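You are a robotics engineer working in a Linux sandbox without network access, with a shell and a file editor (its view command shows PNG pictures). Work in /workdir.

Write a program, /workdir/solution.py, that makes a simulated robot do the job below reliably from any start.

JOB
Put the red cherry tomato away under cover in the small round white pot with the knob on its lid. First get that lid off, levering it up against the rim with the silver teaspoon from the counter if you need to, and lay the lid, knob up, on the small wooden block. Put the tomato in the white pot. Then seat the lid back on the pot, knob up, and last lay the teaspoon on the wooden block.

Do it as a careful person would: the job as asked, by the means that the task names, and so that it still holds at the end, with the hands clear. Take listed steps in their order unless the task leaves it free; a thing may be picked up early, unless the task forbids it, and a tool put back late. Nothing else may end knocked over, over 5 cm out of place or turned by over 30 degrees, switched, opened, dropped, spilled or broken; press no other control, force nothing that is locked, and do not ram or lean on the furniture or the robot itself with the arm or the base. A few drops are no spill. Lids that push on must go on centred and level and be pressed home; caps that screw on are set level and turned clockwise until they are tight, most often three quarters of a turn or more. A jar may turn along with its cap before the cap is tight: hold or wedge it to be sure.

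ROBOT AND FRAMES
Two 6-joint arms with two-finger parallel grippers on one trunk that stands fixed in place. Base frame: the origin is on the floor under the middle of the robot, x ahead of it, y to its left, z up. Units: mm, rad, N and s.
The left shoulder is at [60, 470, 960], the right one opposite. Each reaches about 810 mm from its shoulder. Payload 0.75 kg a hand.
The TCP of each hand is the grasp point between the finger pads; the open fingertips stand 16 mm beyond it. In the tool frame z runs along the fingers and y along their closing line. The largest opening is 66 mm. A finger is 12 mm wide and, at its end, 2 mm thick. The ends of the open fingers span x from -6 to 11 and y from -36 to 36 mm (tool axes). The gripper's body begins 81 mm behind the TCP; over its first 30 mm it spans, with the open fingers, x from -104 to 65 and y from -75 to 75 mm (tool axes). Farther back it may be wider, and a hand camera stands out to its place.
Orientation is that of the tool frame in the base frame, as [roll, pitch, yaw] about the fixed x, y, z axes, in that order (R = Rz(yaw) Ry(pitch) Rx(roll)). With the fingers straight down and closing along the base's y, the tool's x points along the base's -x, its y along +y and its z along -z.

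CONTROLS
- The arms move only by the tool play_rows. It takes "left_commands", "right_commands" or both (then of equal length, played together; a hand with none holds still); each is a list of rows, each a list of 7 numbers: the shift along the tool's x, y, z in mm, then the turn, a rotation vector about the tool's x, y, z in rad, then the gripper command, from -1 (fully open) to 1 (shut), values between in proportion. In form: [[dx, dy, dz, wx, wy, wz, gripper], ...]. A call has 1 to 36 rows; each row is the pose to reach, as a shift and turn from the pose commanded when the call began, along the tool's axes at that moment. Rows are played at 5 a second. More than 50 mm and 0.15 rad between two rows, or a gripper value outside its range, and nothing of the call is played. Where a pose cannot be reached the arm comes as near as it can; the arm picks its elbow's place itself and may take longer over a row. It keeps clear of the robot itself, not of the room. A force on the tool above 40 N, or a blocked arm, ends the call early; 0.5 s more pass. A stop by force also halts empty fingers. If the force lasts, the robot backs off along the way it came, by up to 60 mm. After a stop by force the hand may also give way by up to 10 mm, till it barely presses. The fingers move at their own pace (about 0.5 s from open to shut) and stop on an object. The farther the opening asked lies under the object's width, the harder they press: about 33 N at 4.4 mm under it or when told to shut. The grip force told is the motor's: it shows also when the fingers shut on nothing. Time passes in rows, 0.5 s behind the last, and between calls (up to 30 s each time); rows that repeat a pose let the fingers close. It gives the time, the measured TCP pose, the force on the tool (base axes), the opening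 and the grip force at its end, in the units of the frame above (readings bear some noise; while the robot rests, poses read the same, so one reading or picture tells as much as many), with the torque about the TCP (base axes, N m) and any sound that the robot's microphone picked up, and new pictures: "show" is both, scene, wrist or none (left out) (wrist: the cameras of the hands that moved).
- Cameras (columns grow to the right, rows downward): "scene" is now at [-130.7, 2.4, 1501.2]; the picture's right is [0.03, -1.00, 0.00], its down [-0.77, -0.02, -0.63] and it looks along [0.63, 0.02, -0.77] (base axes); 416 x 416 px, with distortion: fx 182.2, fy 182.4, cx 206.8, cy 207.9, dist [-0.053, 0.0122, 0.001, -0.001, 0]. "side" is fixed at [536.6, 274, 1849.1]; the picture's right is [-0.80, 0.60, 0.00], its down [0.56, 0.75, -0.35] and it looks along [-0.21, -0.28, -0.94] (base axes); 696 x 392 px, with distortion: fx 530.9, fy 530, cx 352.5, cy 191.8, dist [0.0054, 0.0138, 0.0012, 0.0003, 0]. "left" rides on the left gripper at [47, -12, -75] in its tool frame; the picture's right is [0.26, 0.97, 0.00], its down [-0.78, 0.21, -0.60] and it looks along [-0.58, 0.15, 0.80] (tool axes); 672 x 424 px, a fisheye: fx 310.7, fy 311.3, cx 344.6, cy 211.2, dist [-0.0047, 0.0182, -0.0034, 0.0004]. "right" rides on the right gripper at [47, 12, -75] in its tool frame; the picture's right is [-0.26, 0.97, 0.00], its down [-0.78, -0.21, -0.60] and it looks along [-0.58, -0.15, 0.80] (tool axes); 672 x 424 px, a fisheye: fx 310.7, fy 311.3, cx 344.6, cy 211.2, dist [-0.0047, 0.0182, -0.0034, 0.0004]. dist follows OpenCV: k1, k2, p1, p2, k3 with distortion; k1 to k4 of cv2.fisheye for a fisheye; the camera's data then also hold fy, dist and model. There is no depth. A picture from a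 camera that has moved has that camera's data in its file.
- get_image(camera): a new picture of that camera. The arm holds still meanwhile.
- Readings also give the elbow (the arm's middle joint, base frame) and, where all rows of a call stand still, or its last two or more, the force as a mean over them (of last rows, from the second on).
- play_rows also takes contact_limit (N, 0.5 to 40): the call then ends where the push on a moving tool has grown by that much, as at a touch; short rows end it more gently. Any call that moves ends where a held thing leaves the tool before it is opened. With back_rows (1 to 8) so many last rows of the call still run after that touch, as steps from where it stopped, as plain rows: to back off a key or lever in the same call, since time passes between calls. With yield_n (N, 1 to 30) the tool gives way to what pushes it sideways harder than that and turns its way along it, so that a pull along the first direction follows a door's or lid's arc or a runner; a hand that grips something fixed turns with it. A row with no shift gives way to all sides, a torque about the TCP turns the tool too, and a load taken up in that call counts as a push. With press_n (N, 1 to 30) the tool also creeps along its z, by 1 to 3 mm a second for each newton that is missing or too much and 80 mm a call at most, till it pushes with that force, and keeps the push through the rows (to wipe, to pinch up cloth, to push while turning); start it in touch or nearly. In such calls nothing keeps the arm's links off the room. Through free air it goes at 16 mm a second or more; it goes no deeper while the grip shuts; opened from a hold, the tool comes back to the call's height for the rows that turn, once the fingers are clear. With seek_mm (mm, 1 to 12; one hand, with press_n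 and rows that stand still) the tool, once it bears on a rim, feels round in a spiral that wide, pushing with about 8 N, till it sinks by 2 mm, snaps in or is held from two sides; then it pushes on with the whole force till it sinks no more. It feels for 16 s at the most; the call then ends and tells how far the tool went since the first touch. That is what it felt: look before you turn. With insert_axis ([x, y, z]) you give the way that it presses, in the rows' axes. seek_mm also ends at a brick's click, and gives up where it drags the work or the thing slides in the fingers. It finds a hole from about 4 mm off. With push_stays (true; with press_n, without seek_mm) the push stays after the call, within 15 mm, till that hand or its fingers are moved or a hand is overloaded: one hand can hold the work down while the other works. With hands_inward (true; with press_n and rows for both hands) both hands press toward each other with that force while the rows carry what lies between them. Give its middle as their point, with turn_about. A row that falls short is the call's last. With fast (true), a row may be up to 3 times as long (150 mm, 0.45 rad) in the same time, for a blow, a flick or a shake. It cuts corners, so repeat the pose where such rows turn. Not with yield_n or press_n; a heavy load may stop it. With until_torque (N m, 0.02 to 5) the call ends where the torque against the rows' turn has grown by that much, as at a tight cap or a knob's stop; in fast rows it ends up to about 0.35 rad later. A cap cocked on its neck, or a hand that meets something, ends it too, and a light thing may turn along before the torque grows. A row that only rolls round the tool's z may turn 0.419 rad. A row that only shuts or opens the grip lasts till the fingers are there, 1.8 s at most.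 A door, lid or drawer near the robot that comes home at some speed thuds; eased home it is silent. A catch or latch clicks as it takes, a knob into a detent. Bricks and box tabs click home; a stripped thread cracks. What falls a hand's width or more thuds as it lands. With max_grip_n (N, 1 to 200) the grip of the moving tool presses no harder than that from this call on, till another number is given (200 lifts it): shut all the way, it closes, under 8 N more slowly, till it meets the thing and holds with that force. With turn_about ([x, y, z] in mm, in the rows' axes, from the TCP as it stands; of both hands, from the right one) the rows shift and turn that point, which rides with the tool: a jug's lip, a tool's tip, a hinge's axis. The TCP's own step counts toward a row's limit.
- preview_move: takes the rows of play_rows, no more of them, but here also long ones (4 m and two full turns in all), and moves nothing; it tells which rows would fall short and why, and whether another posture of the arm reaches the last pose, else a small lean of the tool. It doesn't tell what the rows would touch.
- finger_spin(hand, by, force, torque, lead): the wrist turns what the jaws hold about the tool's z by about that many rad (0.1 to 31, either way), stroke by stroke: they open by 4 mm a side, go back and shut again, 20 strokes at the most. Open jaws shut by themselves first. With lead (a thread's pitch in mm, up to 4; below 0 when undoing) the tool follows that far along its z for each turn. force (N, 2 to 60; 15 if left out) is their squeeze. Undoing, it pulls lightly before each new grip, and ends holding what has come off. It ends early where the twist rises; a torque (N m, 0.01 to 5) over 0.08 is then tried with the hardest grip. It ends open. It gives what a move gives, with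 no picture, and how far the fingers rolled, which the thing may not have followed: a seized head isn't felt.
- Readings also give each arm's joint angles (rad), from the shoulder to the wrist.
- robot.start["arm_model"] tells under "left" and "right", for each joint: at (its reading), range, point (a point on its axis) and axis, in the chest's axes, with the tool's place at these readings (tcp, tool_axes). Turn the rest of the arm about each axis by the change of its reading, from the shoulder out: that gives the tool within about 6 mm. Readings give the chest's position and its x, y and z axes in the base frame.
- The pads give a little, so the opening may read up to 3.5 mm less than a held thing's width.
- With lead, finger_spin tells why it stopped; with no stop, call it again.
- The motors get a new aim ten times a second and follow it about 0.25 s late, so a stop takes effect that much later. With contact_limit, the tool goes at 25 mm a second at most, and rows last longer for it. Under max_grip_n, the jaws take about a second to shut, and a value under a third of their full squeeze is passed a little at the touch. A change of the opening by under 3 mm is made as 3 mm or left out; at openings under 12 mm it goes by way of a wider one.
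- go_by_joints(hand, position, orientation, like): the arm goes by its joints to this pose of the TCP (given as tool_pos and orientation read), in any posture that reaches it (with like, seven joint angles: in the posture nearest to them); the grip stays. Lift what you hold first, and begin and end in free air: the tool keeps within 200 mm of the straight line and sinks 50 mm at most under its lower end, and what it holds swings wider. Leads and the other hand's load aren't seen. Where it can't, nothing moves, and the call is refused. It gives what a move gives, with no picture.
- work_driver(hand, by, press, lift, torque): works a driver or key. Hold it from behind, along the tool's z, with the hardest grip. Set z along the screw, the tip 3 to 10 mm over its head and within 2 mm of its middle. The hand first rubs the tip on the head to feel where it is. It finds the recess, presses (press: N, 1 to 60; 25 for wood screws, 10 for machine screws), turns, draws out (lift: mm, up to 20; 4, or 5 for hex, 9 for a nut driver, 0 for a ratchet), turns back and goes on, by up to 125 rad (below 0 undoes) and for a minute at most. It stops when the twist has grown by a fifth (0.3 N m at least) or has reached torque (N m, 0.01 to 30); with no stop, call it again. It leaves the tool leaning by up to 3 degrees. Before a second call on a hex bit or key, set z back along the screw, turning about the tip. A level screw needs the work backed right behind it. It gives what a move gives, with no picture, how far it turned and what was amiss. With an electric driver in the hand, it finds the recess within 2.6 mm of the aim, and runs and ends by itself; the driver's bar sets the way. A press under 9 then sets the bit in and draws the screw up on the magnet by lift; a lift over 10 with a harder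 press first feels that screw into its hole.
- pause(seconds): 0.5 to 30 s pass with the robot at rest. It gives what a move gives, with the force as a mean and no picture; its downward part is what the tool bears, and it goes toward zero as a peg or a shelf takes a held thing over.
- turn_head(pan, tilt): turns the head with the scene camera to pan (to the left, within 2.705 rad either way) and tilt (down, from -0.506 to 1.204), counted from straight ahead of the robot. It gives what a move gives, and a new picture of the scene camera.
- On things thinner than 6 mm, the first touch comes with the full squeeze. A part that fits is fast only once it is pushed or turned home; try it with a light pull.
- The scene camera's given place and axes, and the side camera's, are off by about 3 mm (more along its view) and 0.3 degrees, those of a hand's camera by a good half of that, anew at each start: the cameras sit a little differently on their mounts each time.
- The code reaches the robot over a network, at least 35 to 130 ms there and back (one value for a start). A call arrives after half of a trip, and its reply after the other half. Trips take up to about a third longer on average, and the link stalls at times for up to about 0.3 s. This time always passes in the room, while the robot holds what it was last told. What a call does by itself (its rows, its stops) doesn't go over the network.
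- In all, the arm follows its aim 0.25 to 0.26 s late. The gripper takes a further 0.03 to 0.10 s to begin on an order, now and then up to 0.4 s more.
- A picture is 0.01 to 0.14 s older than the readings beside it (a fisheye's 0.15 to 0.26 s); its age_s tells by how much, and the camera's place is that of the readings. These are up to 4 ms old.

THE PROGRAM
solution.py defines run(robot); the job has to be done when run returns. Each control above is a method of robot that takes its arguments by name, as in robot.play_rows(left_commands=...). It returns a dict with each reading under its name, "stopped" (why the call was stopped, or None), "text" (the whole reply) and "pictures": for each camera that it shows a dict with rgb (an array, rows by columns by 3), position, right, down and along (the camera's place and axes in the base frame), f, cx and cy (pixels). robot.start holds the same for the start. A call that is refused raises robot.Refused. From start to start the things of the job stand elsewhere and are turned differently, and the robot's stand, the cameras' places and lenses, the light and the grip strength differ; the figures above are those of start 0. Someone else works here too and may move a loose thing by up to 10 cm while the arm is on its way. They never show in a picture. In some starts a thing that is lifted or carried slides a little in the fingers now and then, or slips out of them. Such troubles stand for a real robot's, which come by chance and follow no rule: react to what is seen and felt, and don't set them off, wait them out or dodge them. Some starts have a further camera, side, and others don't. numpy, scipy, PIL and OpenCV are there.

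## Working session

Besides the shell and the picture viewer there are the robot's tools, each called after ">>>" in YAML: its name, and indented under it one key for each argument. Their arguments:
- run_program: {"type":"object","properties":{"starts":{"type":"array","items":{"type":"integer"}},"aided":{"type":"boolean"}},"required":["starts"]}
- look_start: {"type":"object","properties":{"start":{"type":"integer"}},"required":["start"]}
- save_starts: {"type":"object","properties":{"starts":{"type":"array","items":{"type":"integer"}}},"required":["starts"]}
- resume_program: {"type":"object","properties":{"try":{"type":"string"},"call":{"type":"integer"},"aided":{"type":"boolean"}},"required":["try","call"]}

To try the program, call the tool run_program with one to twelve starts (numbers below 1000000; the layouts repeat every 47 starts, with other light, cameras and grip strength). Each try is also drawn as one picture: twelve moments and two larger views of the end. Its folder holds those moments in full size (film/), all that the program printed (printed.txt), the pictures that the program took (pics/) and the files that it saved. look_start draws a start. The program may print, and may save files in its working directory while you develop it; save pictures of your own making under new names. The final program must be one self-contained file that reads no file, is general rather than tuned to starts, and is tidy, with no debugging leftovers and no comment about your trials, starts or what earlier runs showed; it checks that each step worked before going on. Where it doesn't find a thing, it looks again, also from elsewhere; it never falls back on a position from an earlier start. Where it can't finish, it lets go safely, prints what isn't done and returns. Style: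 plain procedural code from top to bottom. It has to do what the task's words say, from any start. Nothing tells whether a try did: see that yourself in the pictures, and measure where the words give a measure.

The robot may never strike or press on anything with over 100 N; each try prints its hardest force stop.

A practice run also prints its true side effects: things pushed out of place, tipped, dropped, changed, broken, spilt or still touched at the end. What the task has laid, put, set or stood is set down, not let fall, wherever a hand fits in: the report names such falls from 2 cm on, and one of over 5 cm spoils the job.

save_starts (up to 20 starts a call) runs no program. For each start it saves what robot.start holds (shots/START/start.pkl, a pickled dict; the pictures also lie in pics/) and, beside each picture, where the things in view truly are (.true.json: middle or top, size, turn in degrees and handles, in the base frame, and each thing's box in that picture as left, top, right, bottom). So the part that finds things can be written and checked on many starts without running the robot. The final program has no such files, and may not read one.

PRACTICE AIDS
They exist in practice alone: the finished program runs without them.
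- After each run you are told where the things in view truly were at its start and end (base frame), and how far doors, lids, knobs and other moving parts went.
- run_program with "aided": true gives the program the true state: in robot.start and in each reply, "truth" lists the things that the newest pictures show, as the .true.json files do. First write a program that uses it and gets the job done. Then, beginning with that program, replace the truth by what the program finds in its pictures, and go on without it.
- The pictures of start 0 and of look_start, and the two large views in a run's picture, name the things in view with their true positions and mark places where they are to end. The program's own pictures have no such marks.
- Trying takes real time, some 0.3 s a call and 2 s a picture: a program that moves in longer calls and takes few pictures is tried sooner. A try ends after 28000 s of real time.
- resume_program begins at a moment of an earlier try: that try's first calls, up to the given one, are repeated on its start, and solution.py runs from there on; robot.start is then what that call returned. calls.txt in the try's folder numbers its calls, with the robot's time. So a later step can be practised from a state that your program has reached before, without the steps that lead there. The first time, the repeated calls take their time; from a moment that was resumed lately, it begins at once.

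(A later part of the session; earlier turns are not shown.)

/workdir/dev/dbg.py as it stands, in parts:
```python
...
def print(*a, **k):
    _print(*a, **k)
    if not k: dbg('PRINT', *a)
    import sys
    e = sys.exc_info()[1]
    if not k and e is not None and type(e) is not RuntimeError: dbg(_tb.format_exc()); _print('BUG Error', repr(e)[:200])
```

>>> run_program:
  starts: [30,31,32,33,34,35,36]

```text
start 30: the program ran to its end; ended at 526 s after 204 calls; force stops 0; side effects: none; picture: runs/027_start30/film.png
truly, at the start (base frame, mm): sugar bowl lid middle [498.0, 100.0, 991.0], turned -90.0 degrees; spoon rest block middle [494.0, 221.0, 935.0], turned 165.0 degrees; cherry tomato middle [487.0, -254.0, 929.0], turned -99.0 degrees; sugar bowl middle [498.0, 100.0, 947.0], turned -90.0 degrees; teaspoon middle [457.0, -55.0, 918.0], turned 41.0 degrees
truly, at the end (base frame, mm): sugar bowl lid middle [498.0, 100.0, 991.0], turned -89.0 degrees; spoon rest block middle [496.0, 224.0, 935.0], turned 165.0 degrees; cherry tomato middle [490.0, 91.0, 936.0], turned -51.0 degrees; sugar bowl middle [498.0, 100.0, 947.0], turned -90.0 degrees; teaspoon middle [499.0, 221.0, 958.0], turned -26.0 degrees; front right burner knob middle [328.0, 570.0, 855.0], turned to 0.0 degrees (shut 0.0, open 180.0); back right burner knob middle [328.0, 670.0, 855.0], turned to 0.0 degrees (shut 0.0, open 180.0)
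truly, parts that move: front right burner knob turns from 0 (shut) to 180 (open) degrees: 0 at the start, 0 to 0 on the way, 0 at the end; back right burner knob turns from 0 (shut) to 180 (open) degrees: 0 at the start, 0 to 0 on the way, 0 at the end; wide chest top drawer slides from 0 (shut) to 418 (open) mm: 0 at the start, 0 to 0 on the way, 0 at the end
seating the lid on the pot: there is no free spot for the lid
seating the lid on the pot: the left arm was stopped: stopped in row 1 (left hand): the held thing left the tool; the commanded pose is now the measured one
laying the teaspoon on the block: the left arm was stopped: stopped in row 12 (left hand): the held thing left the tool; the commanded pose is now the measured one

start 31: the program ran to its end; ended at 185 s after 98 calls; force stops 0; side effects: none; picture: runs/027_start31/film.png
truly, at the start (base frame, mm): sugar bowl lid middle [440.0, 97.0, 991.0], turned -90.0 degrees; spoon rest block middle [396.0, 322.0, 935.0], turned 149.0 degrees; cherry tomato middle [409.0, -221.0, 929.0], turned 7.0 degrees; sugar bowl middle [440.0, 97.0, 947.0], turned -90.0 degrees; teaspoon middle [341.0, 44.0, 918.0], turned 90.0 degrees
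truly, at the end (base frame, mm): sugar bowl lid middle [441.0, 96.0, 991.0], turned -99.0 degrees; spoon rest block middle [394.0, 319.0, 935.0], turned 149.0 degrees; cherry tomato middle [451.0, 104.0, 937.0], turned -23.0 degrees; sugar bowl middle [440.0, 97.0, 947.0], turned -90.0 degrees; teaspoon middle [394.0, 319.0, 958.0], turned 149.0 degrees; front right burner knob middle [228.0, 620.0, 855.0], turned to 0.0 degrees (shut 0.0, open 180.0); back right burner knob middle [228.0, 720.0, 855.0], turned to 0.0 degrees (shut 0.0, open 180.0)
truly, parts that move: front right burner knob turns from 0 (shut) to 180 (open) degrees: 0 at the start, 0 to 0 on the way, 0 at the end; back right burner knob turns from 0 (shut) to 180 (open) degrees: 0 at the start, 0 to 0 on the way, 0 at the end; wide chest top drawer slides from 0 (shut) to 418 (open) mm: 0 at the start, 0 to 0 on the way, 0 at the end

start 32: the program ran to its end; ended at 174 s after 93 calls; force stops 0; side effects: none; picture: runs/027_start32/film.png
truly, at the start (base frame, mm): sugar bowl lid middle [440.0, 76.0, 991.0], turned -90.0 degrees; spoon rest block middle [370.0, 255.0, 935.0], turned -122.0 degrees; cherry tomato middle [327.0, -135.0, 929.0], turned -173.0 degrees; sugar bowl middle [440.0, 76.0, 947.0], turned -90.0 degrees; teaspoon middle [367.0, -40.0, 918.0], turned -162.0 degrees
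truly, at the end (base frame, mm): sugar bowl lid middle [442.0, 76.0, 991.0], turned -85.0 degrees; spoon rest block middle [371.0, 254.0, 935.0], turned -122.0 degrees; cherry tomato middle [443.0, 75.0, 937.0], turned -155.0 degrees; sugar bowl middle [442.0, 75.0, 947.0], turned -90.0 degrees; teaspoon middle [371.0, 252.0, 958.0], turned -122.0 degrees; front right burner knob middle [228.0, 570.0, 855.0], turned to 0.0 degrees (shut 0.0, open 180.0); back right burner knob middle [228.0, 670.0, 855.0], turned to 0.0 degrees (shut 0.0, open 180.0)
truly, parts that move: front right burner knob turns from 0 (shut) to 180 (open) degrees: 0 at the start, 0 to 0 on the way, 0 at the end; back right burner knob turns from 0 (shut) to 180 (open) degrees: 0 at the start, 0 to 0 on the way, 0 at the end; wide chest top drawer slides from 0 (shut) to 418 (open) mm: 0 at the start, 0 to 0 on the way, 0 at the end; wide chest middle drawer slides from 0 (shut) to 418 (open) mm: 0 at the start, 0 to 0 on the way, 0 at the end

start 33: the program ran to its end; ended at 193 s after 108 calls; force stops 0; side effects: none; picture: runs/027_start33/film.png
truly, at the start (base frame, mm): sugar bowl lid middle [440.0, 27.0, 991.0], turned -90.0 degrees; spoon rest block middle [378.0, 190.0, 935.0], turned -54.0 degrees; cherry tomato middle [441.0, -228.0, 929.0], turned -133.0 degrees; sugar bowl middle [440.0, 27.0, 947.0], turned -90.0 degrees; teaspoon middle [344.0, -121.0, 918.0], turned 74.0 degrees; canister lid middle [600.0, -182.0, 1042.0], turned -90.0 degrees; salt crock middle [600.0, -182.0, 974.0], turned -90.0 degrees
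truly, at the end (base frame, mm): sugar bowl lid middle [442.0, 32.0, 991.0], turned -82.0 degrees; spoon rest block middle [376.0, 188.0, 935.0], turned -53.0 degrees; cherry tomato middle [452.0, 31.0, 937.0], turned 126.0 degrees; sugar bowl middle [443.0, 32.0, 947.0], turned -89.0 degrees; teaspoon middle [376.0, 187.0, 958.0], turned 136.0 degrees; front right burner knob middle [228.0, 520.0, 855.0], turned to 0.0 degrees (shut 0.0, open 180.0); back right burner knob middle [228.0, 620.0, 855.0], turned to 0.0 degrees (shut 0.0, open 180.0); canister lid middle [600.0, -182.0, 1042.0], turned -90.0 degrees
truly, parts that move: front right burner knob turns from 0 (shut) to 180 (open) degrees: 0 at the start, 0 to 0 on the way, 0 at the end; back right burner knob turns from 0 (shut) to 180 (open) degrees: 0 at the start, 0 to 0 on the way, 0 at the end; wide chest top drawer slides from 0 (shut) to 418 (open) mm: 0 at the start, 0 to 0 on the way, 0 at the end

start 34: the program ran to its end; ended at 214 s after 102 calls; force stops 0; side effects: none; picture: runs/027_start34/film.png
truly, at the start (base frame, mm): sugar bowl lid middle [490.0, 58.0, 991.0], turned -90.0 degrees; spoon rest block middle [503.0, 257.0, 935.0], turned -116.0 degrees; cherry tomato middle [385.0, -206.0, 929.0], turned -16.0 degrees; sugar bowl middle [490.0, 58.0, 947.0], turned -90.0 degrees; teaspoon middle [389.0, -42.0, 918.0], turned 105.0 degrees
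truly, at the end (base frame, mm): sugar bowl lid middle [492.0, 59.0, 991.0], turned -89.0 degrees; spoon rest block middle [509.0, 254.0, 935.0], turned -115.0 degrees; cherry tomato middle [509.0, 53.0, 937.0], turned -38.0 degrees; sugar bowl middle [493.0, 59.0, 947.0], turned -92.0 degrees; teaspoon middle [511.0, 256.0, 958.0], turned -117.0 degrees; front right burner knob middle [278.0, 570.0, 855.0], turned to 0.0 degrees (shut 0.0, open 180.0); back right burner knob middle [278.0, 670.0, 855.0], turned to 0.0 degrees (shut 0.0, open 180.0)
truly, parts that move: front right burner knob turns from 0 (shut) to 180 (open) degrees: 0 at the start, 0 to 0 on the way, 0 at the end; back right burner knob turns from 0 (shut) to 180 (open) degrees: 0 at the start, 0 to 0 on the way, 0 at the end; wide chest top drawer slides from 0 (shut) to 418 (open) mm: 0 at the start, 0 to 0 on the way, 0 at the end

start 35: the program ran to its end; ended at 182 s after 96 calls; force stops 0; side effects: none; picture: runs/027_start35/film.png
truly, at the start (base frame, mm): sugar bowl lid middle [490.0, -50.0, 991.0], turned -90.0 degrees; spoon rest block middle [400.0, 105.0, 935.0], turned -97.0 degrees; cherry tomato middle [518.0, -345.0, 929.0], turned 109.0 degrees; sugar bowl middle [490.0, -50.0, 947.0], turned -90.0 degrees; teaspoon middle [372.0, -100.0, 918.0], turned -74.0 degrees; front right burner knob middle [278.0, 470.0, 855.0], turned to 0.0 degrees (shut 0.0, open 180.0); back right burner knob middle [278.0, 570.0, 855.0], turned to 0.0 degrees (shut 0.0, open 180.0); canister lid middle [650.0, -259.0, 1042.0], turned -90.0 degrees
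truly, at the end (base frame, mm): sugar bowl lid middle [490.0, -50.0, 991.0], turned -83.0 degrees; spoon rest block middle [394.0, 105.0, 935.0], turned -97.0 degrees; cherry tomato middle [503.0, -41.0, 937.0], turned -175.0 degrees; sugar bowl middle [490.0, -51.0, 947.0], turned -89.0 degrees; teaspoon middle [399.0, 102.0, 958.0], turned -97.0 degrees; front right burner knob middle [278.0, 470.0, 855.0], turned to 0.0 degrees (shut 0.0, open 180.0); back right burner knob middle [278.0, 570.0, 855.0], turned to 0.0 degrees (shut 0.0, open 180.0); canister lid middle [650.0, -259.0, 1042.0], turned -90.0 degrees; salt crock middle [650.0, -259.0, 974.0], turned -90.0 degrees
truly, parts that move: front right burner knob turns from 0 (shut) to 180 (open) degrees: 0 at the start, 0 to 0 on the way, 0 at the end; back right burner knob turns from 0 (shut) to 180 (open) degrees: 0 at the start, 0 to 0 on the way, 0 at the end; wide chest top drawer slides from 0 (shut) to 418 (open) mm: 0 at the start, 0 to 0 on the way, 0 at the end

start 36: the program ran to its end; ended at 188 s after 98 calls; force stops 0; side effects: none; picture: runs/027_start36/film.png
truly, at the start (base frame, mm): sugar bowl lid middle [440.0, 10.0, 991.0], turned -90.0 degrees; spoon rest block middle [401.0, 227.0, 935.0], turned -8.0 degrees; cherry tomato middle [381.0, -275.0, 929.0], turned 70.0 degrees; sugar bowl middle [440.0, 10.0, 947.0], turned -90.0 degrees; teaspoon middle [335.0, -17.0, 918.0], turned -110.0 degrees; canister lid middle [600.0, -199.0, 1042.0], turned -90.0 degrees; salt crock middle [600.0, -199.0, 974.0], turned -90.0 degrees
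truly, at the end (base frame, mm): sugar bowl lid middle [439.0, 9.0, 991.0], turned -101.0 degrees; spoon rest block middle [401.0, 222.0, 935.0], turned -8.0 degrees; cherry tomato middle [449.0, 24.0, 938.0], turned 91.0 degrees; sugar bowl middle [439.0, 9.0, 947.0], turned -91.0 degrees; teaspoon middle [402.0, 222.0, 958.0], turned -8.0 degrees; front right burner knob middle [228.0, 520.0, 855.0], turned to 0.0 degrees (shut 0.0, open 180.0); back right burner knob middle [228.0, 620.0, 855.0], turned to 0.0 degrees (shut 0.0, open 180.0); canister lid middle [600.0, -199.0, 1042.0], turned -90.0 degrees; salt crock middle [600.0, -199.0, 974.0], turned -90.0 degrees
truly, parts that move: front right burner knob turns from 0 (shut) to 180 (open) degrees: 0 at the start, 0 to 0 on the way, 0 at the end; back right burner knob turns from 0 (shut) to 180 (open) degrees: 0 at the start, 0 to 0 on the way, 0 at the end; wide chest top drawer slides from 0 (shut) to 418 (open) mm: 0 at the start, 0 to 0 on the way, 0 at the end
```

```bash
cd /workdir; ls runs/027_start30 runs/027_start30/pics | tr '\n' ' ' | cut -c1-1500; echo; sed -n '40,125p' runs/027_start30/calls.txt | cut -c1-90
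```

```text
runs/027_start30: calls.txt film film.png pics printed.txt solution.py  runs/027_start30/pics: 000_left.json 000_left.png 000_right.json 000_right.png 000_scene.json 000_scene.png 000_side.json 000_side.png 002_scene.json 002_scene.png 003_scene.json 003_scene.png 007_left.json 007_left.png 010_left.json 010_left.png 015_left.json 015_left.png 016_left.json 016_left.png 019_left.json 019_left.png 020_scene.json 020_scene.png 022_left.json 022_left.png 023_scene.json 023_scene.png 029_left.json 029_left.png 036_right.json 036_right.png 038_right.json 038_right.png 045_right.json 045_right.png 046_right.json 046_right.png 049_right.json 049_right.png 051_right.json 051_right.png 060_left.json 060_left.png 063_left.json 063_left.png 064_left.json 064_left.png 068_left.json 068_left.png 070_left.json 070_left.png 075_left.json 075_left.png 085_scene.json 085_scene.png 086_left.json 086_left.png 088_left.json 088_left.png 089_left.json 089_left.png 092_left.json 092_left.png 094_left.json 094_left.png 096_left.json 096_left.png 099_left.json 099_left.png 104_right.json 104_right.png 106_right.json 106_right.png 108_right.json 108_right.png 114_left.json 114_left.png 116_left.json 116_left.png 121_left.json 121_left.png 122_left.json 122_left.png 124_left.json 124_left.png 127_left.json 127_left.png 128_left.json 128_left.png 135_left.json 135_left.png 141_left.json 141_left.png 142_left.json 142_left.png 148_right.json 148_right.png 150_right.json 150_right.png 154_right.json 154_

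40 73.4 s play_rows
41 73.5 s get_image
42 76.8 s play_rows
43 78.4 s play_rows
44 82.0 s play_rows
45 89.1 s play_rows
46 89.9 s go_by_joints
47 90.0 s get_image
48 96.0 s play_rows
49 96.1 s get_image
50 96.4 s get_image
51 98.0 s play_rows
52 103.2 s play_rows
53 103.3 s get_image
54 106.0 s play_rows
55 106.0 s get_image
56 108.7 s play_rows
57 111.7 s play_rows
58 114.3 s play_rows
59 114.4 s get_image
60 115.7 s play_rows
61 117.8 s play_rows
62 120.5 s play_rows
63 121.4 s go_by_joints
64 122.2 s go_by_joints
65 126.8 s play_rows
66 127.6 s go_by_joints
67 127.7 s get_image
68 128.0 s get_image
69 134.0 s play_rows
70 134.1 s get_image
71 134.3 s get_image
72 139.2 s play_rows
73 139.3 s get_image
74 142.5 s play_rows
75 142.6 s get_image
76 146.0 s play_rows
77 146.1 s get_image
78 149.0 s play_rows
79 149.1 s get_image
80 154.0 s play_rows
81 154.8 s go_by_joints
82 158.0 s play_rows
83 158.1 s get_image
84 161.4 s play_rows
85 161.5 s get_image
86 164.5 s play_rows
87 164.6 s get_image
88 199.4 s play_rows
89 200.2 s go_by_joints
90 201.8 s play_rows
91 205.8 s play_rows
92 205.9 s get_image
93 208.5 s play_rows
94 208.6 s get_image
95 211.2 s play_rows
96 214.2 s play_rows
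97 216.8 s play_rows
98 216.9 s get_image
99 217.0 s get_image
100 219.4 s play_rows
101 219.5 s get_image
102 222.9 s play_rows
103 223.0 s get_image
104 223.3 s get_image
105 224.5 s play_rows
106 225.7 s play_rows
107 226.9 s play_rows
108 228.1 s play_rows
109 229.3 s play_rows
110 230.7 s play_rows
111 230.8 s get_image
112 232.8 s play_rows
113 235.1 s play_rows
114 237.5 s play_rows
115 240.7 s play_rows
116 240.8 s get_image
117 241.0 s get_image
118 246.1 s play_rows
119 246.9 s go_by_joints
120 248.5 s play_rows
121 253.7 s play_rows
122 253.8 s get_image
123 256.3 s play_rows
124 256.4 s get_image
125 260.0 s play_rows
```

View /workdir/runs/027_start30/film.png

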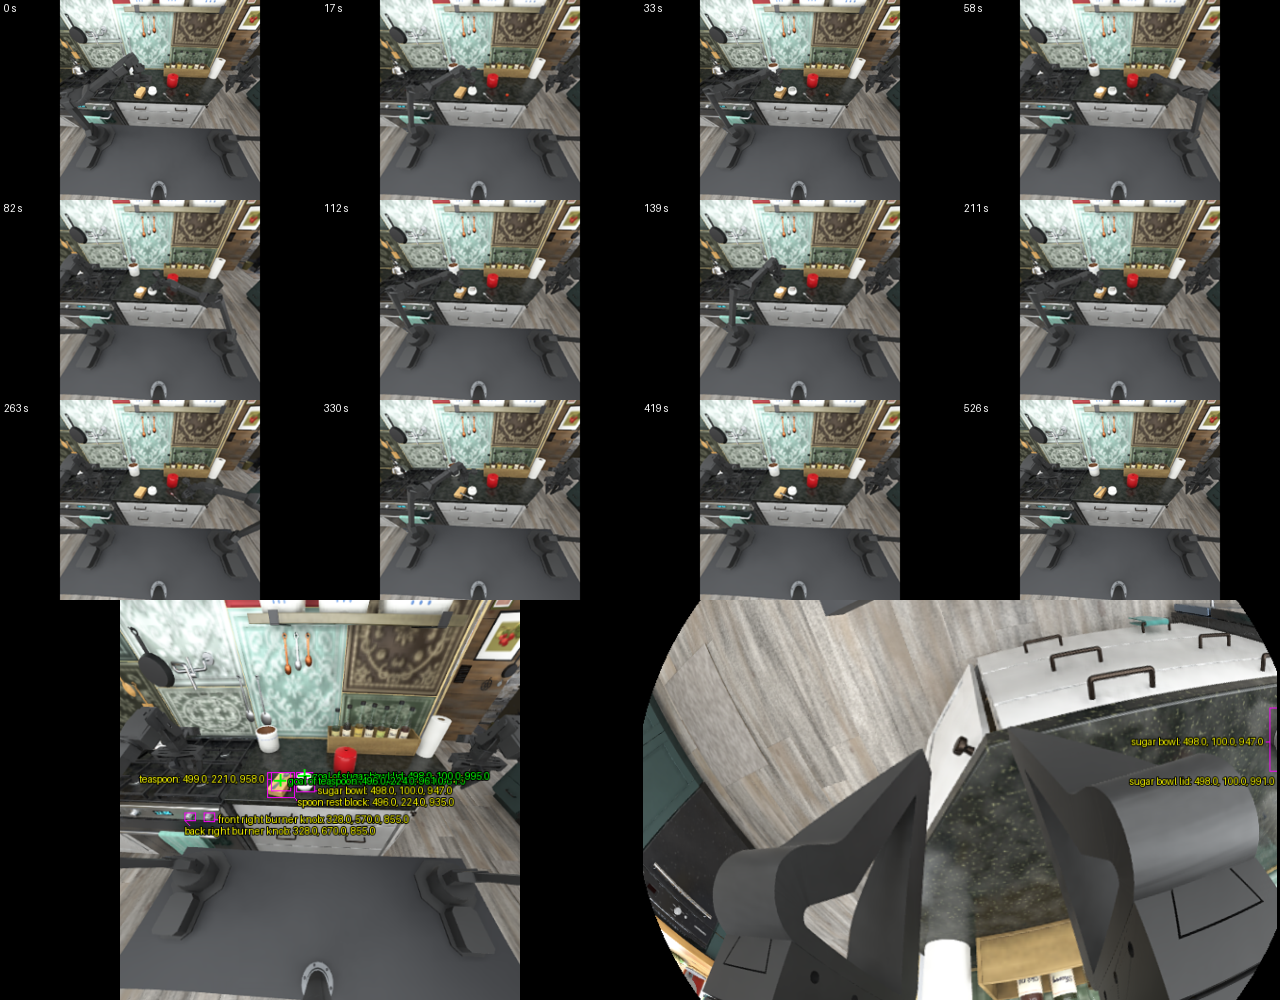

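```bash
cd /workdir/runs/027_start30/pics; python3 - <<'E'
import cv2,numpy as np
ims=[]
for n in ('068_left','070_left','075_left','088_left','114_left','121_left'):
    im=cv2.resize(cv2.imread(n+'.png'),None,fx=.66,fy=.66,interpolation=cv2.INTER_AREA); cv2.putText(im,n,(4,14),0,.5,(0,255,255)); ims.append(im)
cv2.imwrite('/tmp/a.png',np.vstack([np.hstack(ims[:3]),np.hstack(ims[3:])]))
E
cat 075_left.json | cut -c1-400
```

```text
{"position": [430.3, 248.4, 1070.7], "right": [0.2868, 0.9553, -0.072], "down": [0.563, -0.1072, 0.8195], "along": [0.7751, -0.2755, -0.5686], "f": 310.7, "cx": 344.6, "cy": 211.2, "fy": 311.3, "dist": [-0.0047, 0.0182, -0.0034, 0.0004], "model": "fisheye", "age_s": 0.165}
```

View /tmp/a.png

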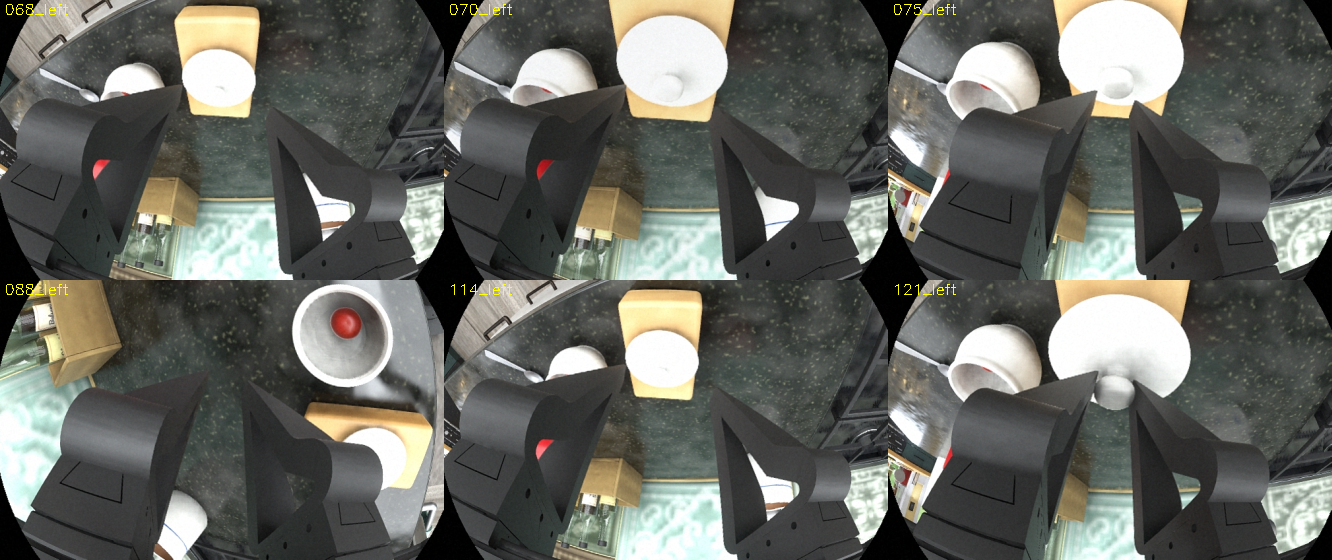

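>>> run_program:
  starts: [37,38,39,40,41,42,43,44,45,46]

```text
start 37: the program ran to its end; ended at 220 s after 116 calls; force stops 0; side effects: none; picture: runs/028_start37/film.png
truly, at the start (base frame, mm): sugar bowl lid middle [590.0, 41.0, 991.0], turned -90.0 degrees; spoon rest block middle [511.0, 193.0, 935.0], turned 179.0 degrees; cherry tomato middle [673.0, -263.0, 929.0], turned -22.0 degrees; sugar bowl middle [590.0, 41.0, 947.0], turned -90.0 degrees; teaspoon middle [478.0, -11.0, 918.0], turned -104.0 degrees
truly, at the end (base frame, mm): sugar bowl lid middle [590.0, 39.0, 991.0], turned -90.0 degrees; spoon rest block middle [511.0, 188.0, 935.0], turned 179.0 degrees; cherry tomato middle [580.0, 29.0, 937.0], turned -87.0 degrees; sugar bowl middle [590.0, 40.0, 947.0], turned -90.0 degrees; teaspoon middle [516.0, 187.0, 958.0], turned -10.0 degrees; front right burner knob middle [378.0, 570.0, 855.0], turned to 0.0 degrees (shut 0.0, open 180.0); back right burner knob middle [378.0, 670.0, 855.0], turned to 0.0 degrees (shut 0.0, open 180.0)
truly, parts that move: front right burner knob turns from 0 (shut) to 180 (open) degrees: 0 at the start, 0 to 0 on the way, 0 at the end; back right burner knob turns from 0 (shut) to 180 (open) degrees: 0 at the start, 0 to 0 on the way, 0 at the end; wide chest top drawer slides from 0 (shut) to 418 (open) mm: 0 at the start, 0 to 0 on the way, 0 at the end; wide chest middle drawer slides from 0 (shut) to 418 (open) mm: 0 at the start, 0 to 0 on the way, 0 at the end

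start 38: the program ran to its end; ended at 228 s after 114 calls; force stops 0; side effects: none; picture: runs/028_start38/film.png
truly, at the start (base frame, mm): sugar bowl lid middle [440.0, 96.0, 991.0], turned -90.0 degrees; spoon rest block middle [433.0, 315.0, 935.0], turned 128.0 degrees; cherry tomato middle [498.0, -117.0, 929.0], turned 159.0 degrees; sugar bowl middle [440.0, 96.0, 947.0], turned -90.0 degrees; teaspoon middle [385.0, -3.0, 918.0], turned -156.0 degrees
truly, at the end (base frame, mm): sugar bowl lid middle [441.0, 98.0, 991.0], turned -88.0 degrees; spoon rest block middle [433.0, 315.0, 935.0], turned 128.0 degrees; cherry tomato middle [451.0, 88.0, 937.0], turned 147.0 degrees; sugar bowl middle [441.0, 97.0, 947.0], turned -90.0 degrees; teaspoon middle [434.0, 315.0, 958.0], turned 137.0 degrees; front right burner knob middle [228.0, 620.0, 855.0], turned to 0.0 degrees (shut 0.0, open 180.0); back right burner knob middle [228.0, 720.0, 855.0], turned to 0.0 degrees (shut 0.0, open 180.0)
truly, parts that move: front right burner knob turns from 0 (shut) to 180 (open) degrees: 0 at the start, 0 to 0 on the way, 0 at the end; back right burner knob turns from 0 (shut) to 180 (open) degrees: 0 at the start, 0 to 0 on the way, 0 at the end; wide chest top drawer slides from 0 (shut) to 418 (open) mm: 0 at the start, 0 to 0 on the way, 0 at the end; wide chest middle drawer slides from 0 (shut) to 418 (open) mm: 0 at the start, 0 to 0 on the way, 0 at the end
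laying the teaspoon on the block: the fingers have missed the spoon

start 39: the program ran to its end; ended at 181 s after 98 calls; force stops 0; side effects: none; picture: runs/028_start39/film.png
truly, at the start (base frame, mm): sugar bowl lid middle [490.0, 47.0, 991.0], turned -90.0 degrees; spoon rest block middle [497.0, 223.0, 935.0], turned 72.0 degrees; cherry tomato middle [508.0, -220.0, 929.0], turned -103.0 degrees; sugar bowl middle [490.0, 47.0, 947.0], turned -90.0 degrees; teaspoon middle [368.0, -18.0, 918.0], turned 83.0 degrees
truly, at the end (base frame, mm): sugar bowl lid middle [492.0, 50.0, 991.0], turned -91.0 degrees; spoon rest block middle [495.0, 224.0, 935.0], turned 72.0 degrees; cherry tomato middle [489.0, 35.0, 936.0], turned 59.0 degrees; sugar bowl middle [491.0, 49.0, 947.0], turned -90.0 degrees; teaspoon middle [495.0, 213.0, 958.0], turned 72.0 degrees; front right burner knob middle [278.0, 570.0, 855.0], turned to 0.0 degrees (shut 0.0, open 180.0); back right burner knob middle [278.0, 670.0, 855.0], turned to 0.0 degrees (shut 0.0, open 180.0)
truly, parts that move: front right burner knob turns from 0 (shut) to 180 (open) degrees: 0 at the start, 0 to 0 on the way, 0 at the end; back right burner knob turns from 0 (shut) to 180 (open) degrees: 0 at the start, 0 to 0 on the way, 0 at the end; wide chest top drawer slides from 0 (shut) to 418 (open) mm: 0 at the start, 0 to 0 on the way, 0 at the end

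start 40: the program ran to its end; ended at 185 s after 98 calls; force stops 0; side effects: none; picture: runs/028_start40/film.png
truly, at the start (base frame, mm): sugar bowl lid middle [411.0, 150.0, 991.0], turned -90.0 degrees; spoon rest block middle [454.0, 340.0, 935.0], turned -47.0 degrees; cherry tomato middle [391.0, -217.0, 929.0], turned -150.0 degrees; sugar bowl middle [411.0, 150.0, 947.0], turned -90.0 degrees; teaspoon middle [379.0, 5.0, 918.0], turned -133.0 degrees
truly, at the end (base frame, mm): sugar bowl lid middle [412.0, 150.0, 991.0], turned -91.0 degrees; spoon rest block middle [455.0, 341.0, 935.0], turned -47.0 degrees; cherry tomato middle [427.0, 139.0, 938.0], turned 115.0 degrees; sugar bowl middle [412.0, 150.0, 947.0], turned -90.0 degrees; teaspoon middle [455.0, 341.0, 958.0], turned -48.0 degrees; front right burner knob middle [228.0, 620.0, 855.0], turned to 0.0 degrees (shut 0.0, open 180.0); back right burner knob middle [228.0, 720.0, 855.0], turned to 0.0 degrees (shut 0.0, open 180.0)
truly, parts that move: front right burner knob turns from 0 (shut) to 180 (open) degrees: 0 at the start, 0 to 0 on the way, 0 at the end; back right burner knob turns from 0 (shut) to 180 (open) degrees: 0 at the start, 0 to 0 on the way, 0 at the end; wide chest top drawer slides from 0 (shut) to 418 (open) mm: 0 at the start, 0 to 0 on the way, 0 at the end; wide chest middle drawer slides from 0 (shut) to 418 (open) mm: 0 at the start, 0 to 0 on the way, 0 at the end

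start 41: the program ran to its end; ended at 428 s after 197 calls; force stops 0; side effects: none; picture: runs/028_start41/film.png
truly, at the start (base frame, mm): sugar bowl lid middle [490.0, 69.0, 991.0], turned -90.0 degrees; spoon rest block middle [503.0, 263.0, 935.0], turned 127.0 degrees; cherry tomato middle [410.0, -243.0, 929.0], turned 72.0 degrees; sugar bowl middle [490.0, 69.0, 947.0], turned -90.0 degrees; teaspoon middle [417.0, -38.0, 918.0], turned -24.0 degrees; canister lid middle [650.0, -141.0, 1042.0], turned -90.0 degrees; salt crock middle [650.0, -141.0, 974.0], turned -90.0 degrees
truly, at the end (base frame, mm): sugar bowl lid middle [490.0, 69.0, 991.0], turned 20.0 degrees; spoon rest block middle [501.0, 262.0, 935.0], turned 127.0 degrees; cherry tomato middle [508.0, 66.0, 937.0], turned -25.0 degrees; sugar bowl middle [490.0, 68.0, 947.0], turned -91.0 degrees; teaspoon middle [504.0, 262.0, 958.0], turned -44.0 degrees; front right burner knob middle [278.0, 570.0, 855.0], turned to 0.0 degrees (shut 0.0, open 180.0); back right burner knob middle [278.0, 670.0, 855.0], turned to 0.0 degrees (shut 0.0, open 180.0)
truly, parts that move: front right burner knob turns from 0 (shut) to 180 (open) degrees: 0 at the start, 0 to 0 on the way, 0 at the end; back right burner knob turns from 0 (shut) to 180 (open) degrees: 0 at the start, 0 to 0 on the way, 0 at the end; wide chest top drawer slides from 0 (shut) to 418 (open) mm: 0 at the start, 0 to 0 on the way, 0 at the end; wide chest middle drawer slides from 0 (shut) to 418 (open) mm: 0 at the start, 0 to 0 on the way, 0 at the end
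seating the lid on the pot: the left arm was stopped: stopped in row 5 (left hand): the held thing left the tool; the commanded pose is now the measured one
seating the lid on the pot: the left arm was stopped: stopped in row 11 (left hand): the held thing left the tool; the commanded pose is now the measured one

start 42: the program ran to its end; ended at 216 s after 114 calls; force stops 0; side effects: none; picture: runs/028_start42/film.png
truly, at the start (base frame, mm): sugar bowl lid middle [540.0, 7.0, 991.0], turned -90.0 degrees; spoon rest block middle [463.0, 155.0, 935.0], turned 110.0 degrees; cherry tomato middle [537.0, -183.0, 929.0], turned -98.0 degrees; sugar bowl middle [540.0, 7.0, 947.0], turned -90.0 degrees; teaspoon middle [430.0, -86.0, 918.0], turned -58.0 degrees
truly, at the end (base frame, mm): sugar bowl lid middle [544.0, 8.0, 991.0], turned -96.0 degrees; spoon rest block middle [462.0, 155.0, 935.0], turned 111.0 degrees; cherry tomato middle [557.0, 21.0, 938.0], turned -100.0 degrees; sugar bowl middle [544.0, 8.0, 947.0], turned -91.0 degrees; teaspoon middle [466.0, 152.0, 958.0], turned -60.0 degrees; front right burner knob middle [328.0, 520.0, 855.0], turned to 0.0 degrees (shut 0.0, open 180.0); back right burner knob middle [328.0, 620.0, 855.0], turned to 0.0 degrees (shut 0.0, open 180.0)
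truly, parts that move: front right burner knob turns from 0 (shut) to 180 (open) degrees: 0 at the start, 0 to 0 on the way, 0 at the end; back right burner knob turns from 0 (shut) to 180 (open) degrees: 0 at the start, 0 to 0 on the way, 0 at the end; wide chest top drawer slides from 0 (shut) to 418 (open) mm: 0 at the start, 0 to 0 on the way, 0 at the end

start 43: the program ran to its end; ended at 216 s after 117 calls; force stops 0; side effects: none; picture: runs/028_start43/film.png
truly, at the start (base frame, mm): sugar bowl lid middle [540.0, 93.0, 991.0], turned -90.0 degrees; spoon rest block middle [518.0, 292.0, 935.0], turned -107.0 degrees; cherry tomato middle [525.0, -228.0, 929.0], turned 1.0 degrees; sugar bowl middle [540.0, 93.0, 947.0], turned -90.0 degrees; teaspoon middle [430.0, 22.0, 918.0], turned -62.0 degrees
truly, at the end (base frame, mm): sugar bowl lid middle [539.0, 93.0, 991.0], turned -92.0 degrees; spoon rest block middle [523.0, 291.0, 935.0], turned -108.0 degrees; cherry tomato middle [537.0, 86.0, 937.0], turned 96.0 degrees; sugar bowl middle [540.0, 93.0, 947.0], turned -90.0 degrees; teaspoon middle [524.0, 290.0, 958.0], turned -108.0 degrees; front right burner knob middle [328.0, 620.0, 855.0], turned to 0.0 degrees (shut 0.0, open 180.0); back right burner knob middle [328.0, 720.0, 855.0], turned to 0.0 degrees (shut 0.0, open 180.0)
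truly, parts that move: front right burner knob turns from 0 (shut) to 180 (open) degrees: 0 at the start, 0 to 0 on the way, 0 at the end; back right burner knob turns from 0 (shut) to 180 (open) degrees: 0 at the start, 0 to 0 on the way, 0 at the end; wide chest top drawer slides from 0 (shut) to 418 (open) mm: 0 at the start, 0 to 0 on the way, 0 at the end; wide chest middle drawer slides from 0 (shut) to 418 (open) mm: 0 at the start, 0 to 0 on the way, 0 at the end

start 44: the program ran to its end; ended at 251 s after 124 calls; force stops 0; side effects: none; picture: runs/028_start44/film.png
truly, at the start (base frame, mm): sugar bowl lid middle [460.0, 100.0, 991.0], turned -90.0 degrees; spoon rest block middle [405.0, 282.0, 935.0], turned 67.0 degrees; cherry tomato middle [422.0, -229.0, 929.0], turned -109.0 degrees; sugar bowl middle [460.0, 100.0, 947.0], turned -90.0 degrees; teaspoon middle [376.0, -75.0, 918.0], turned 65.0 degrees
truly, at the end (base frame, mm): sugar bowl lid middle [461.0, 101.0, 991.0], turned -87.0 degrees; spoon rest block middle [405.0, 282.0, 935.0], turned 67.0 degrees; cherry tomato middle [458.0, 89.0, 936.0], turned 54.0 degrees; sugar bowl middle [460.0, 100.0, 947.0], turned -90.0 degrees; teaspoon middle [407.0, 288.0, 958.0], turned -113.0 degrees; front right burner knob middle [278.0, 570.0, 855.0], turned to 0.0 degrees (shut 0.0, open 180.0); back right burner knob middle [278.0, 670.0, 855.0], turned to 0.0 degrees (shut 0.0, open 180.0)
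truly, parts that move: front right burner knob turns from 0 (shut) to 180 (open) degrees: 0 at the start, 0 to 0 on the way, 0 at the end; back right burner knob turns from 0 (shut) to 180 (open) degrees: 0 at the start, 0 to 0 on the way, 0 at the end; wide chest top drawer slides from 0 (shut) to 418 (open) mm: 0 at the start, 0 to 0 on the way, 0 at the end

start 45: the program ran to its end; ended at 173 s after 98 calls; force stops 0; side effects: none; picture: runs/028_start45/film.png
truly, at the start (base frame, mm): sugar bowl lid middle [490.0, 93.0, 991.0], turned -90.0 degrees; spoon rest block middle [479.0, 301.0, 935.0], turned 176.0 degrees; cherry tomato middle [401.0, -260.0, 929.0], turned 178.0 degrees; sugar bowl middle [490.0, 93.0, 947.0], turned -90.0 degrees; teaspoon middle [389.0, 63.0, 918.0], turned -72.0 degrees
truly, at the end (base frame, mm): sugar bowl lid middle [491.0, 93.0, 991.0], turned -90.0 degrees; spoon rest block middle [479.0, 297.0, 935.0], turned 177.0 degrees; cherry tomato middle [485.0, 85.0, 936.0], turned 88.0 degrees; sugar bowl middle [490.0, 93.0, 947.0], turned -90.0 degrees; teaspoon middle [482.0, 296.0, 958.0], turned -4.0 degrees; front right burner knob middle [278.0, 620.0, 855.0], turned to 0.0 degrees (shut 0.0, open 180.0); back right burner knob middle [278.0, 720.0, 855.0], turned to 0.0 degrees (shut 0.0, open 180.0)
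truly, parts that move: front right burner knob turns from 0 (shut) to 180 (open) degrees: 0 at the start, 0 to 0 on the way, 0 at the end; back right burner knob turns from 0 (shut) to 180 (open) degrees: 0 at the start, 0 to 0 on the way, 0 at the end; wide chest top drawer slides from 0 (shut) to 418 (open) mm: 0 at the start, 0 to 0 on the way, 0 at the end

start 46: the program ran to its end; ended at 445 s after 208 calls; force stops 0; side effects: none; picture: runs/028_start46/film.png
truly, at the start (base frame, mm): sugar bowl lid middle [540.0, 130.0, 991.0], turned -90.0 degrees; spoon rest block middle [495.0, 262.0, 935.0], turned 81.0 degrees; cherry tomato middle [563.0, -159.0, 929.0], turned -69.0 degrees; sugar bowl middle [540.0, 130.0, 947.0], turned -90.0 degrees; teaspoon middle [427.0, -26.0, 918.0], turned 88.0 degrees
truly, at the end (base frame, mm): sugar bowl lid middle [542.0, 128.0, 991.0], turned 106.0 degrees; spoon rest block middle [491.0, 262.0, 935.0], turned 81.0 degrees; cherry tomato middle [553.0, 119.0, 937.0], turned -73.0 degrees; sugar bowl middle [542.0, 129.0, 947.0], turned -92.0 degrees; teaspoon middle [490.0, 262.0, 958.0], turned 81.0 degrees; front right burner knob middle [328.0, 570.0, 855.0], turned to 0.0 degrees (shut 0.0, open 180.0); back right burner knob middle [328.0, 670.0, 855.0], turned to 0.0 degrees (shut 0.0, open 180.0)
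truly, parts that move: front right burner knob turns from 0 (shut) to 180 (open) degrees: 0 at the start, 0 to 0 on the way, 0 at the end; back right burner knob turns from 0 (shut) to 180 (open) degrees: 0 at the start, 0 to 0 on the way, 0 at the end; wide chest top drawer slides from 0 (shut) to 418 (open) mm: 0 at the start, 0 to 0 on the way, 0 at the end; wide chest middle drawer slides from 0 (shut) to 418 (open) mm: 0 at the start, 0 to 0 on the way, 0 at the end
seating the lid on the pot: the left arm was stopped: stopped in row 9 (left hand): the held thing left the tool; the commanded pose is now the measured one
seating the lid on the pot: the left arm was stopped: stopped in row 6 (left hand): the held thing left the tool; the commanded pose is now the measured one
```

```bash
cd /workdir; for d in runs/027_start* runs/028_start*; do cmp -s solution.py $d/solution.py || echo "differs $d"; done; grep -c "not done" runs/028_start*/printed.txt | tr '\n' ' '; python3 - <<'E'
import cv2,glob,numpy as np,os
rows=[]
for s in (38,41,46):
    fs=sorted(glob.glob(f'/workdir/runs/028_start{s}/pics/*_left.png'))[1:]
    print(s,len(fs))
    if s==38: fs=fs[4:5]+fs[-8:][::1][:7]
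    else: fs=[fs[i] for i in np.linspace(5,len(fs)-1,16).astype(int)]
    ims=[]
    for f in fs:
        im=cv2.resize(cv2.imread(f),(336,212),interpolation=cv2.INTER_AREA); cv2.putText(im,f'{s} '+os.path.basename(f)[:3],(4,14),0,.5,(0,255,255)); ims.append(im)
    rows.append(np.vstack([np.hstack(ims[i:i+4]) for i in range(0,len(ims),4)]))
cv2.imwrite('/tmp/a.png',np.vstack(rows[:2])); cv2.imwrite('/tmp/b.png',rows[2])
E
```

```text
runs/028_start37/printed.txt:0 runs/028_start38/printed.txt:0 runs/028_start39/printed.txt:0 runs/028_start40/printed.txt:0 runs/028_start41/printed.txt:0 runs/028_start42/printed.txt:0 runs/028_start43/printed.txt:0 runs/028_start44/printed.txt:0 runs/028_start45/printed.txt:0 runs/028_start46/printed.txt:0 38 29
41 55
46 57
```

View /tmp/a.png

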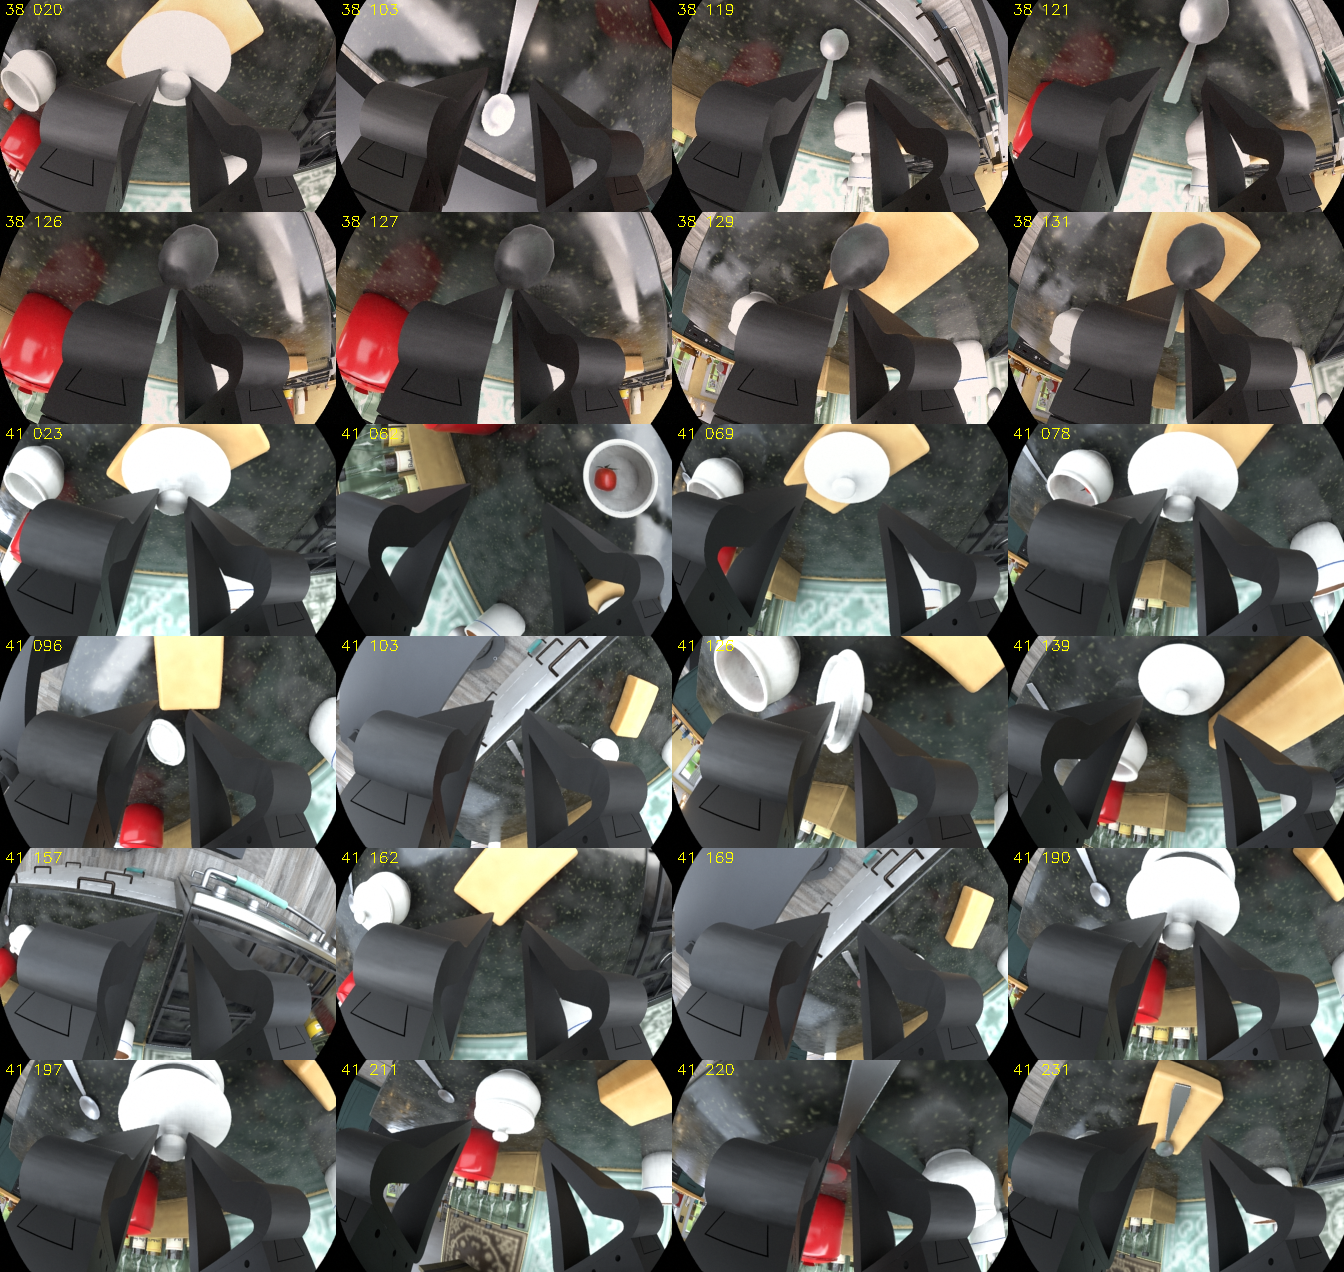

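View /tmp/b.png

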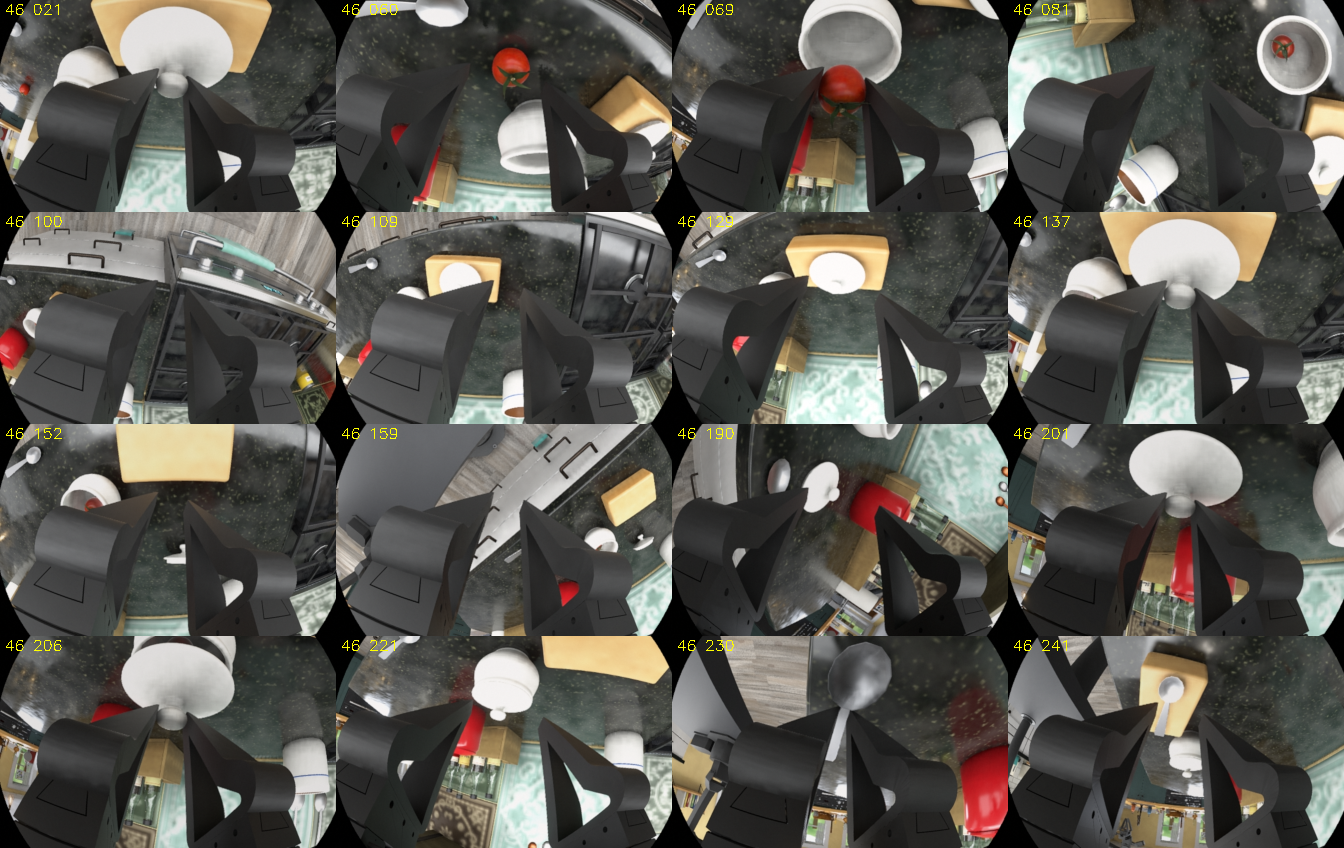

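```bash
cd /workdir && wc -l solution.py && md5sum solution.py && python3 -c "import ast;ast.parse(open('solution.py').read());print('parses')" && grep -nE "open\(|imwrite|imread|pickle|np\.load|truth" solution.py | head; ls; find . -name 'solution.py' -not -path './solution.py' | sort | tail -5 | xargs -r md5sum
```

```text
1353 solution.py
c013288758e943ee4ac88f6bed84b770  solution.py
parses
dev
lst.py
old
pics
runs
shots
solution.py
src
start0
c013288758e943ee4ac88f6bed84b770  ./runs/028_start42/solution.py
c013288758e943ee4ac88f6bed84b770  ./runs/028_start43/solution.py
c013288758e943ee4ac88f6bed84b770  ./runs/028_start44/solution.py
c013288758e943ee4ac88f6bed84b770  ./runs/028_start45/solution.py
c013288758e943ee4ac88f6bed84b770  ./runs/028_start46/solution.py
```

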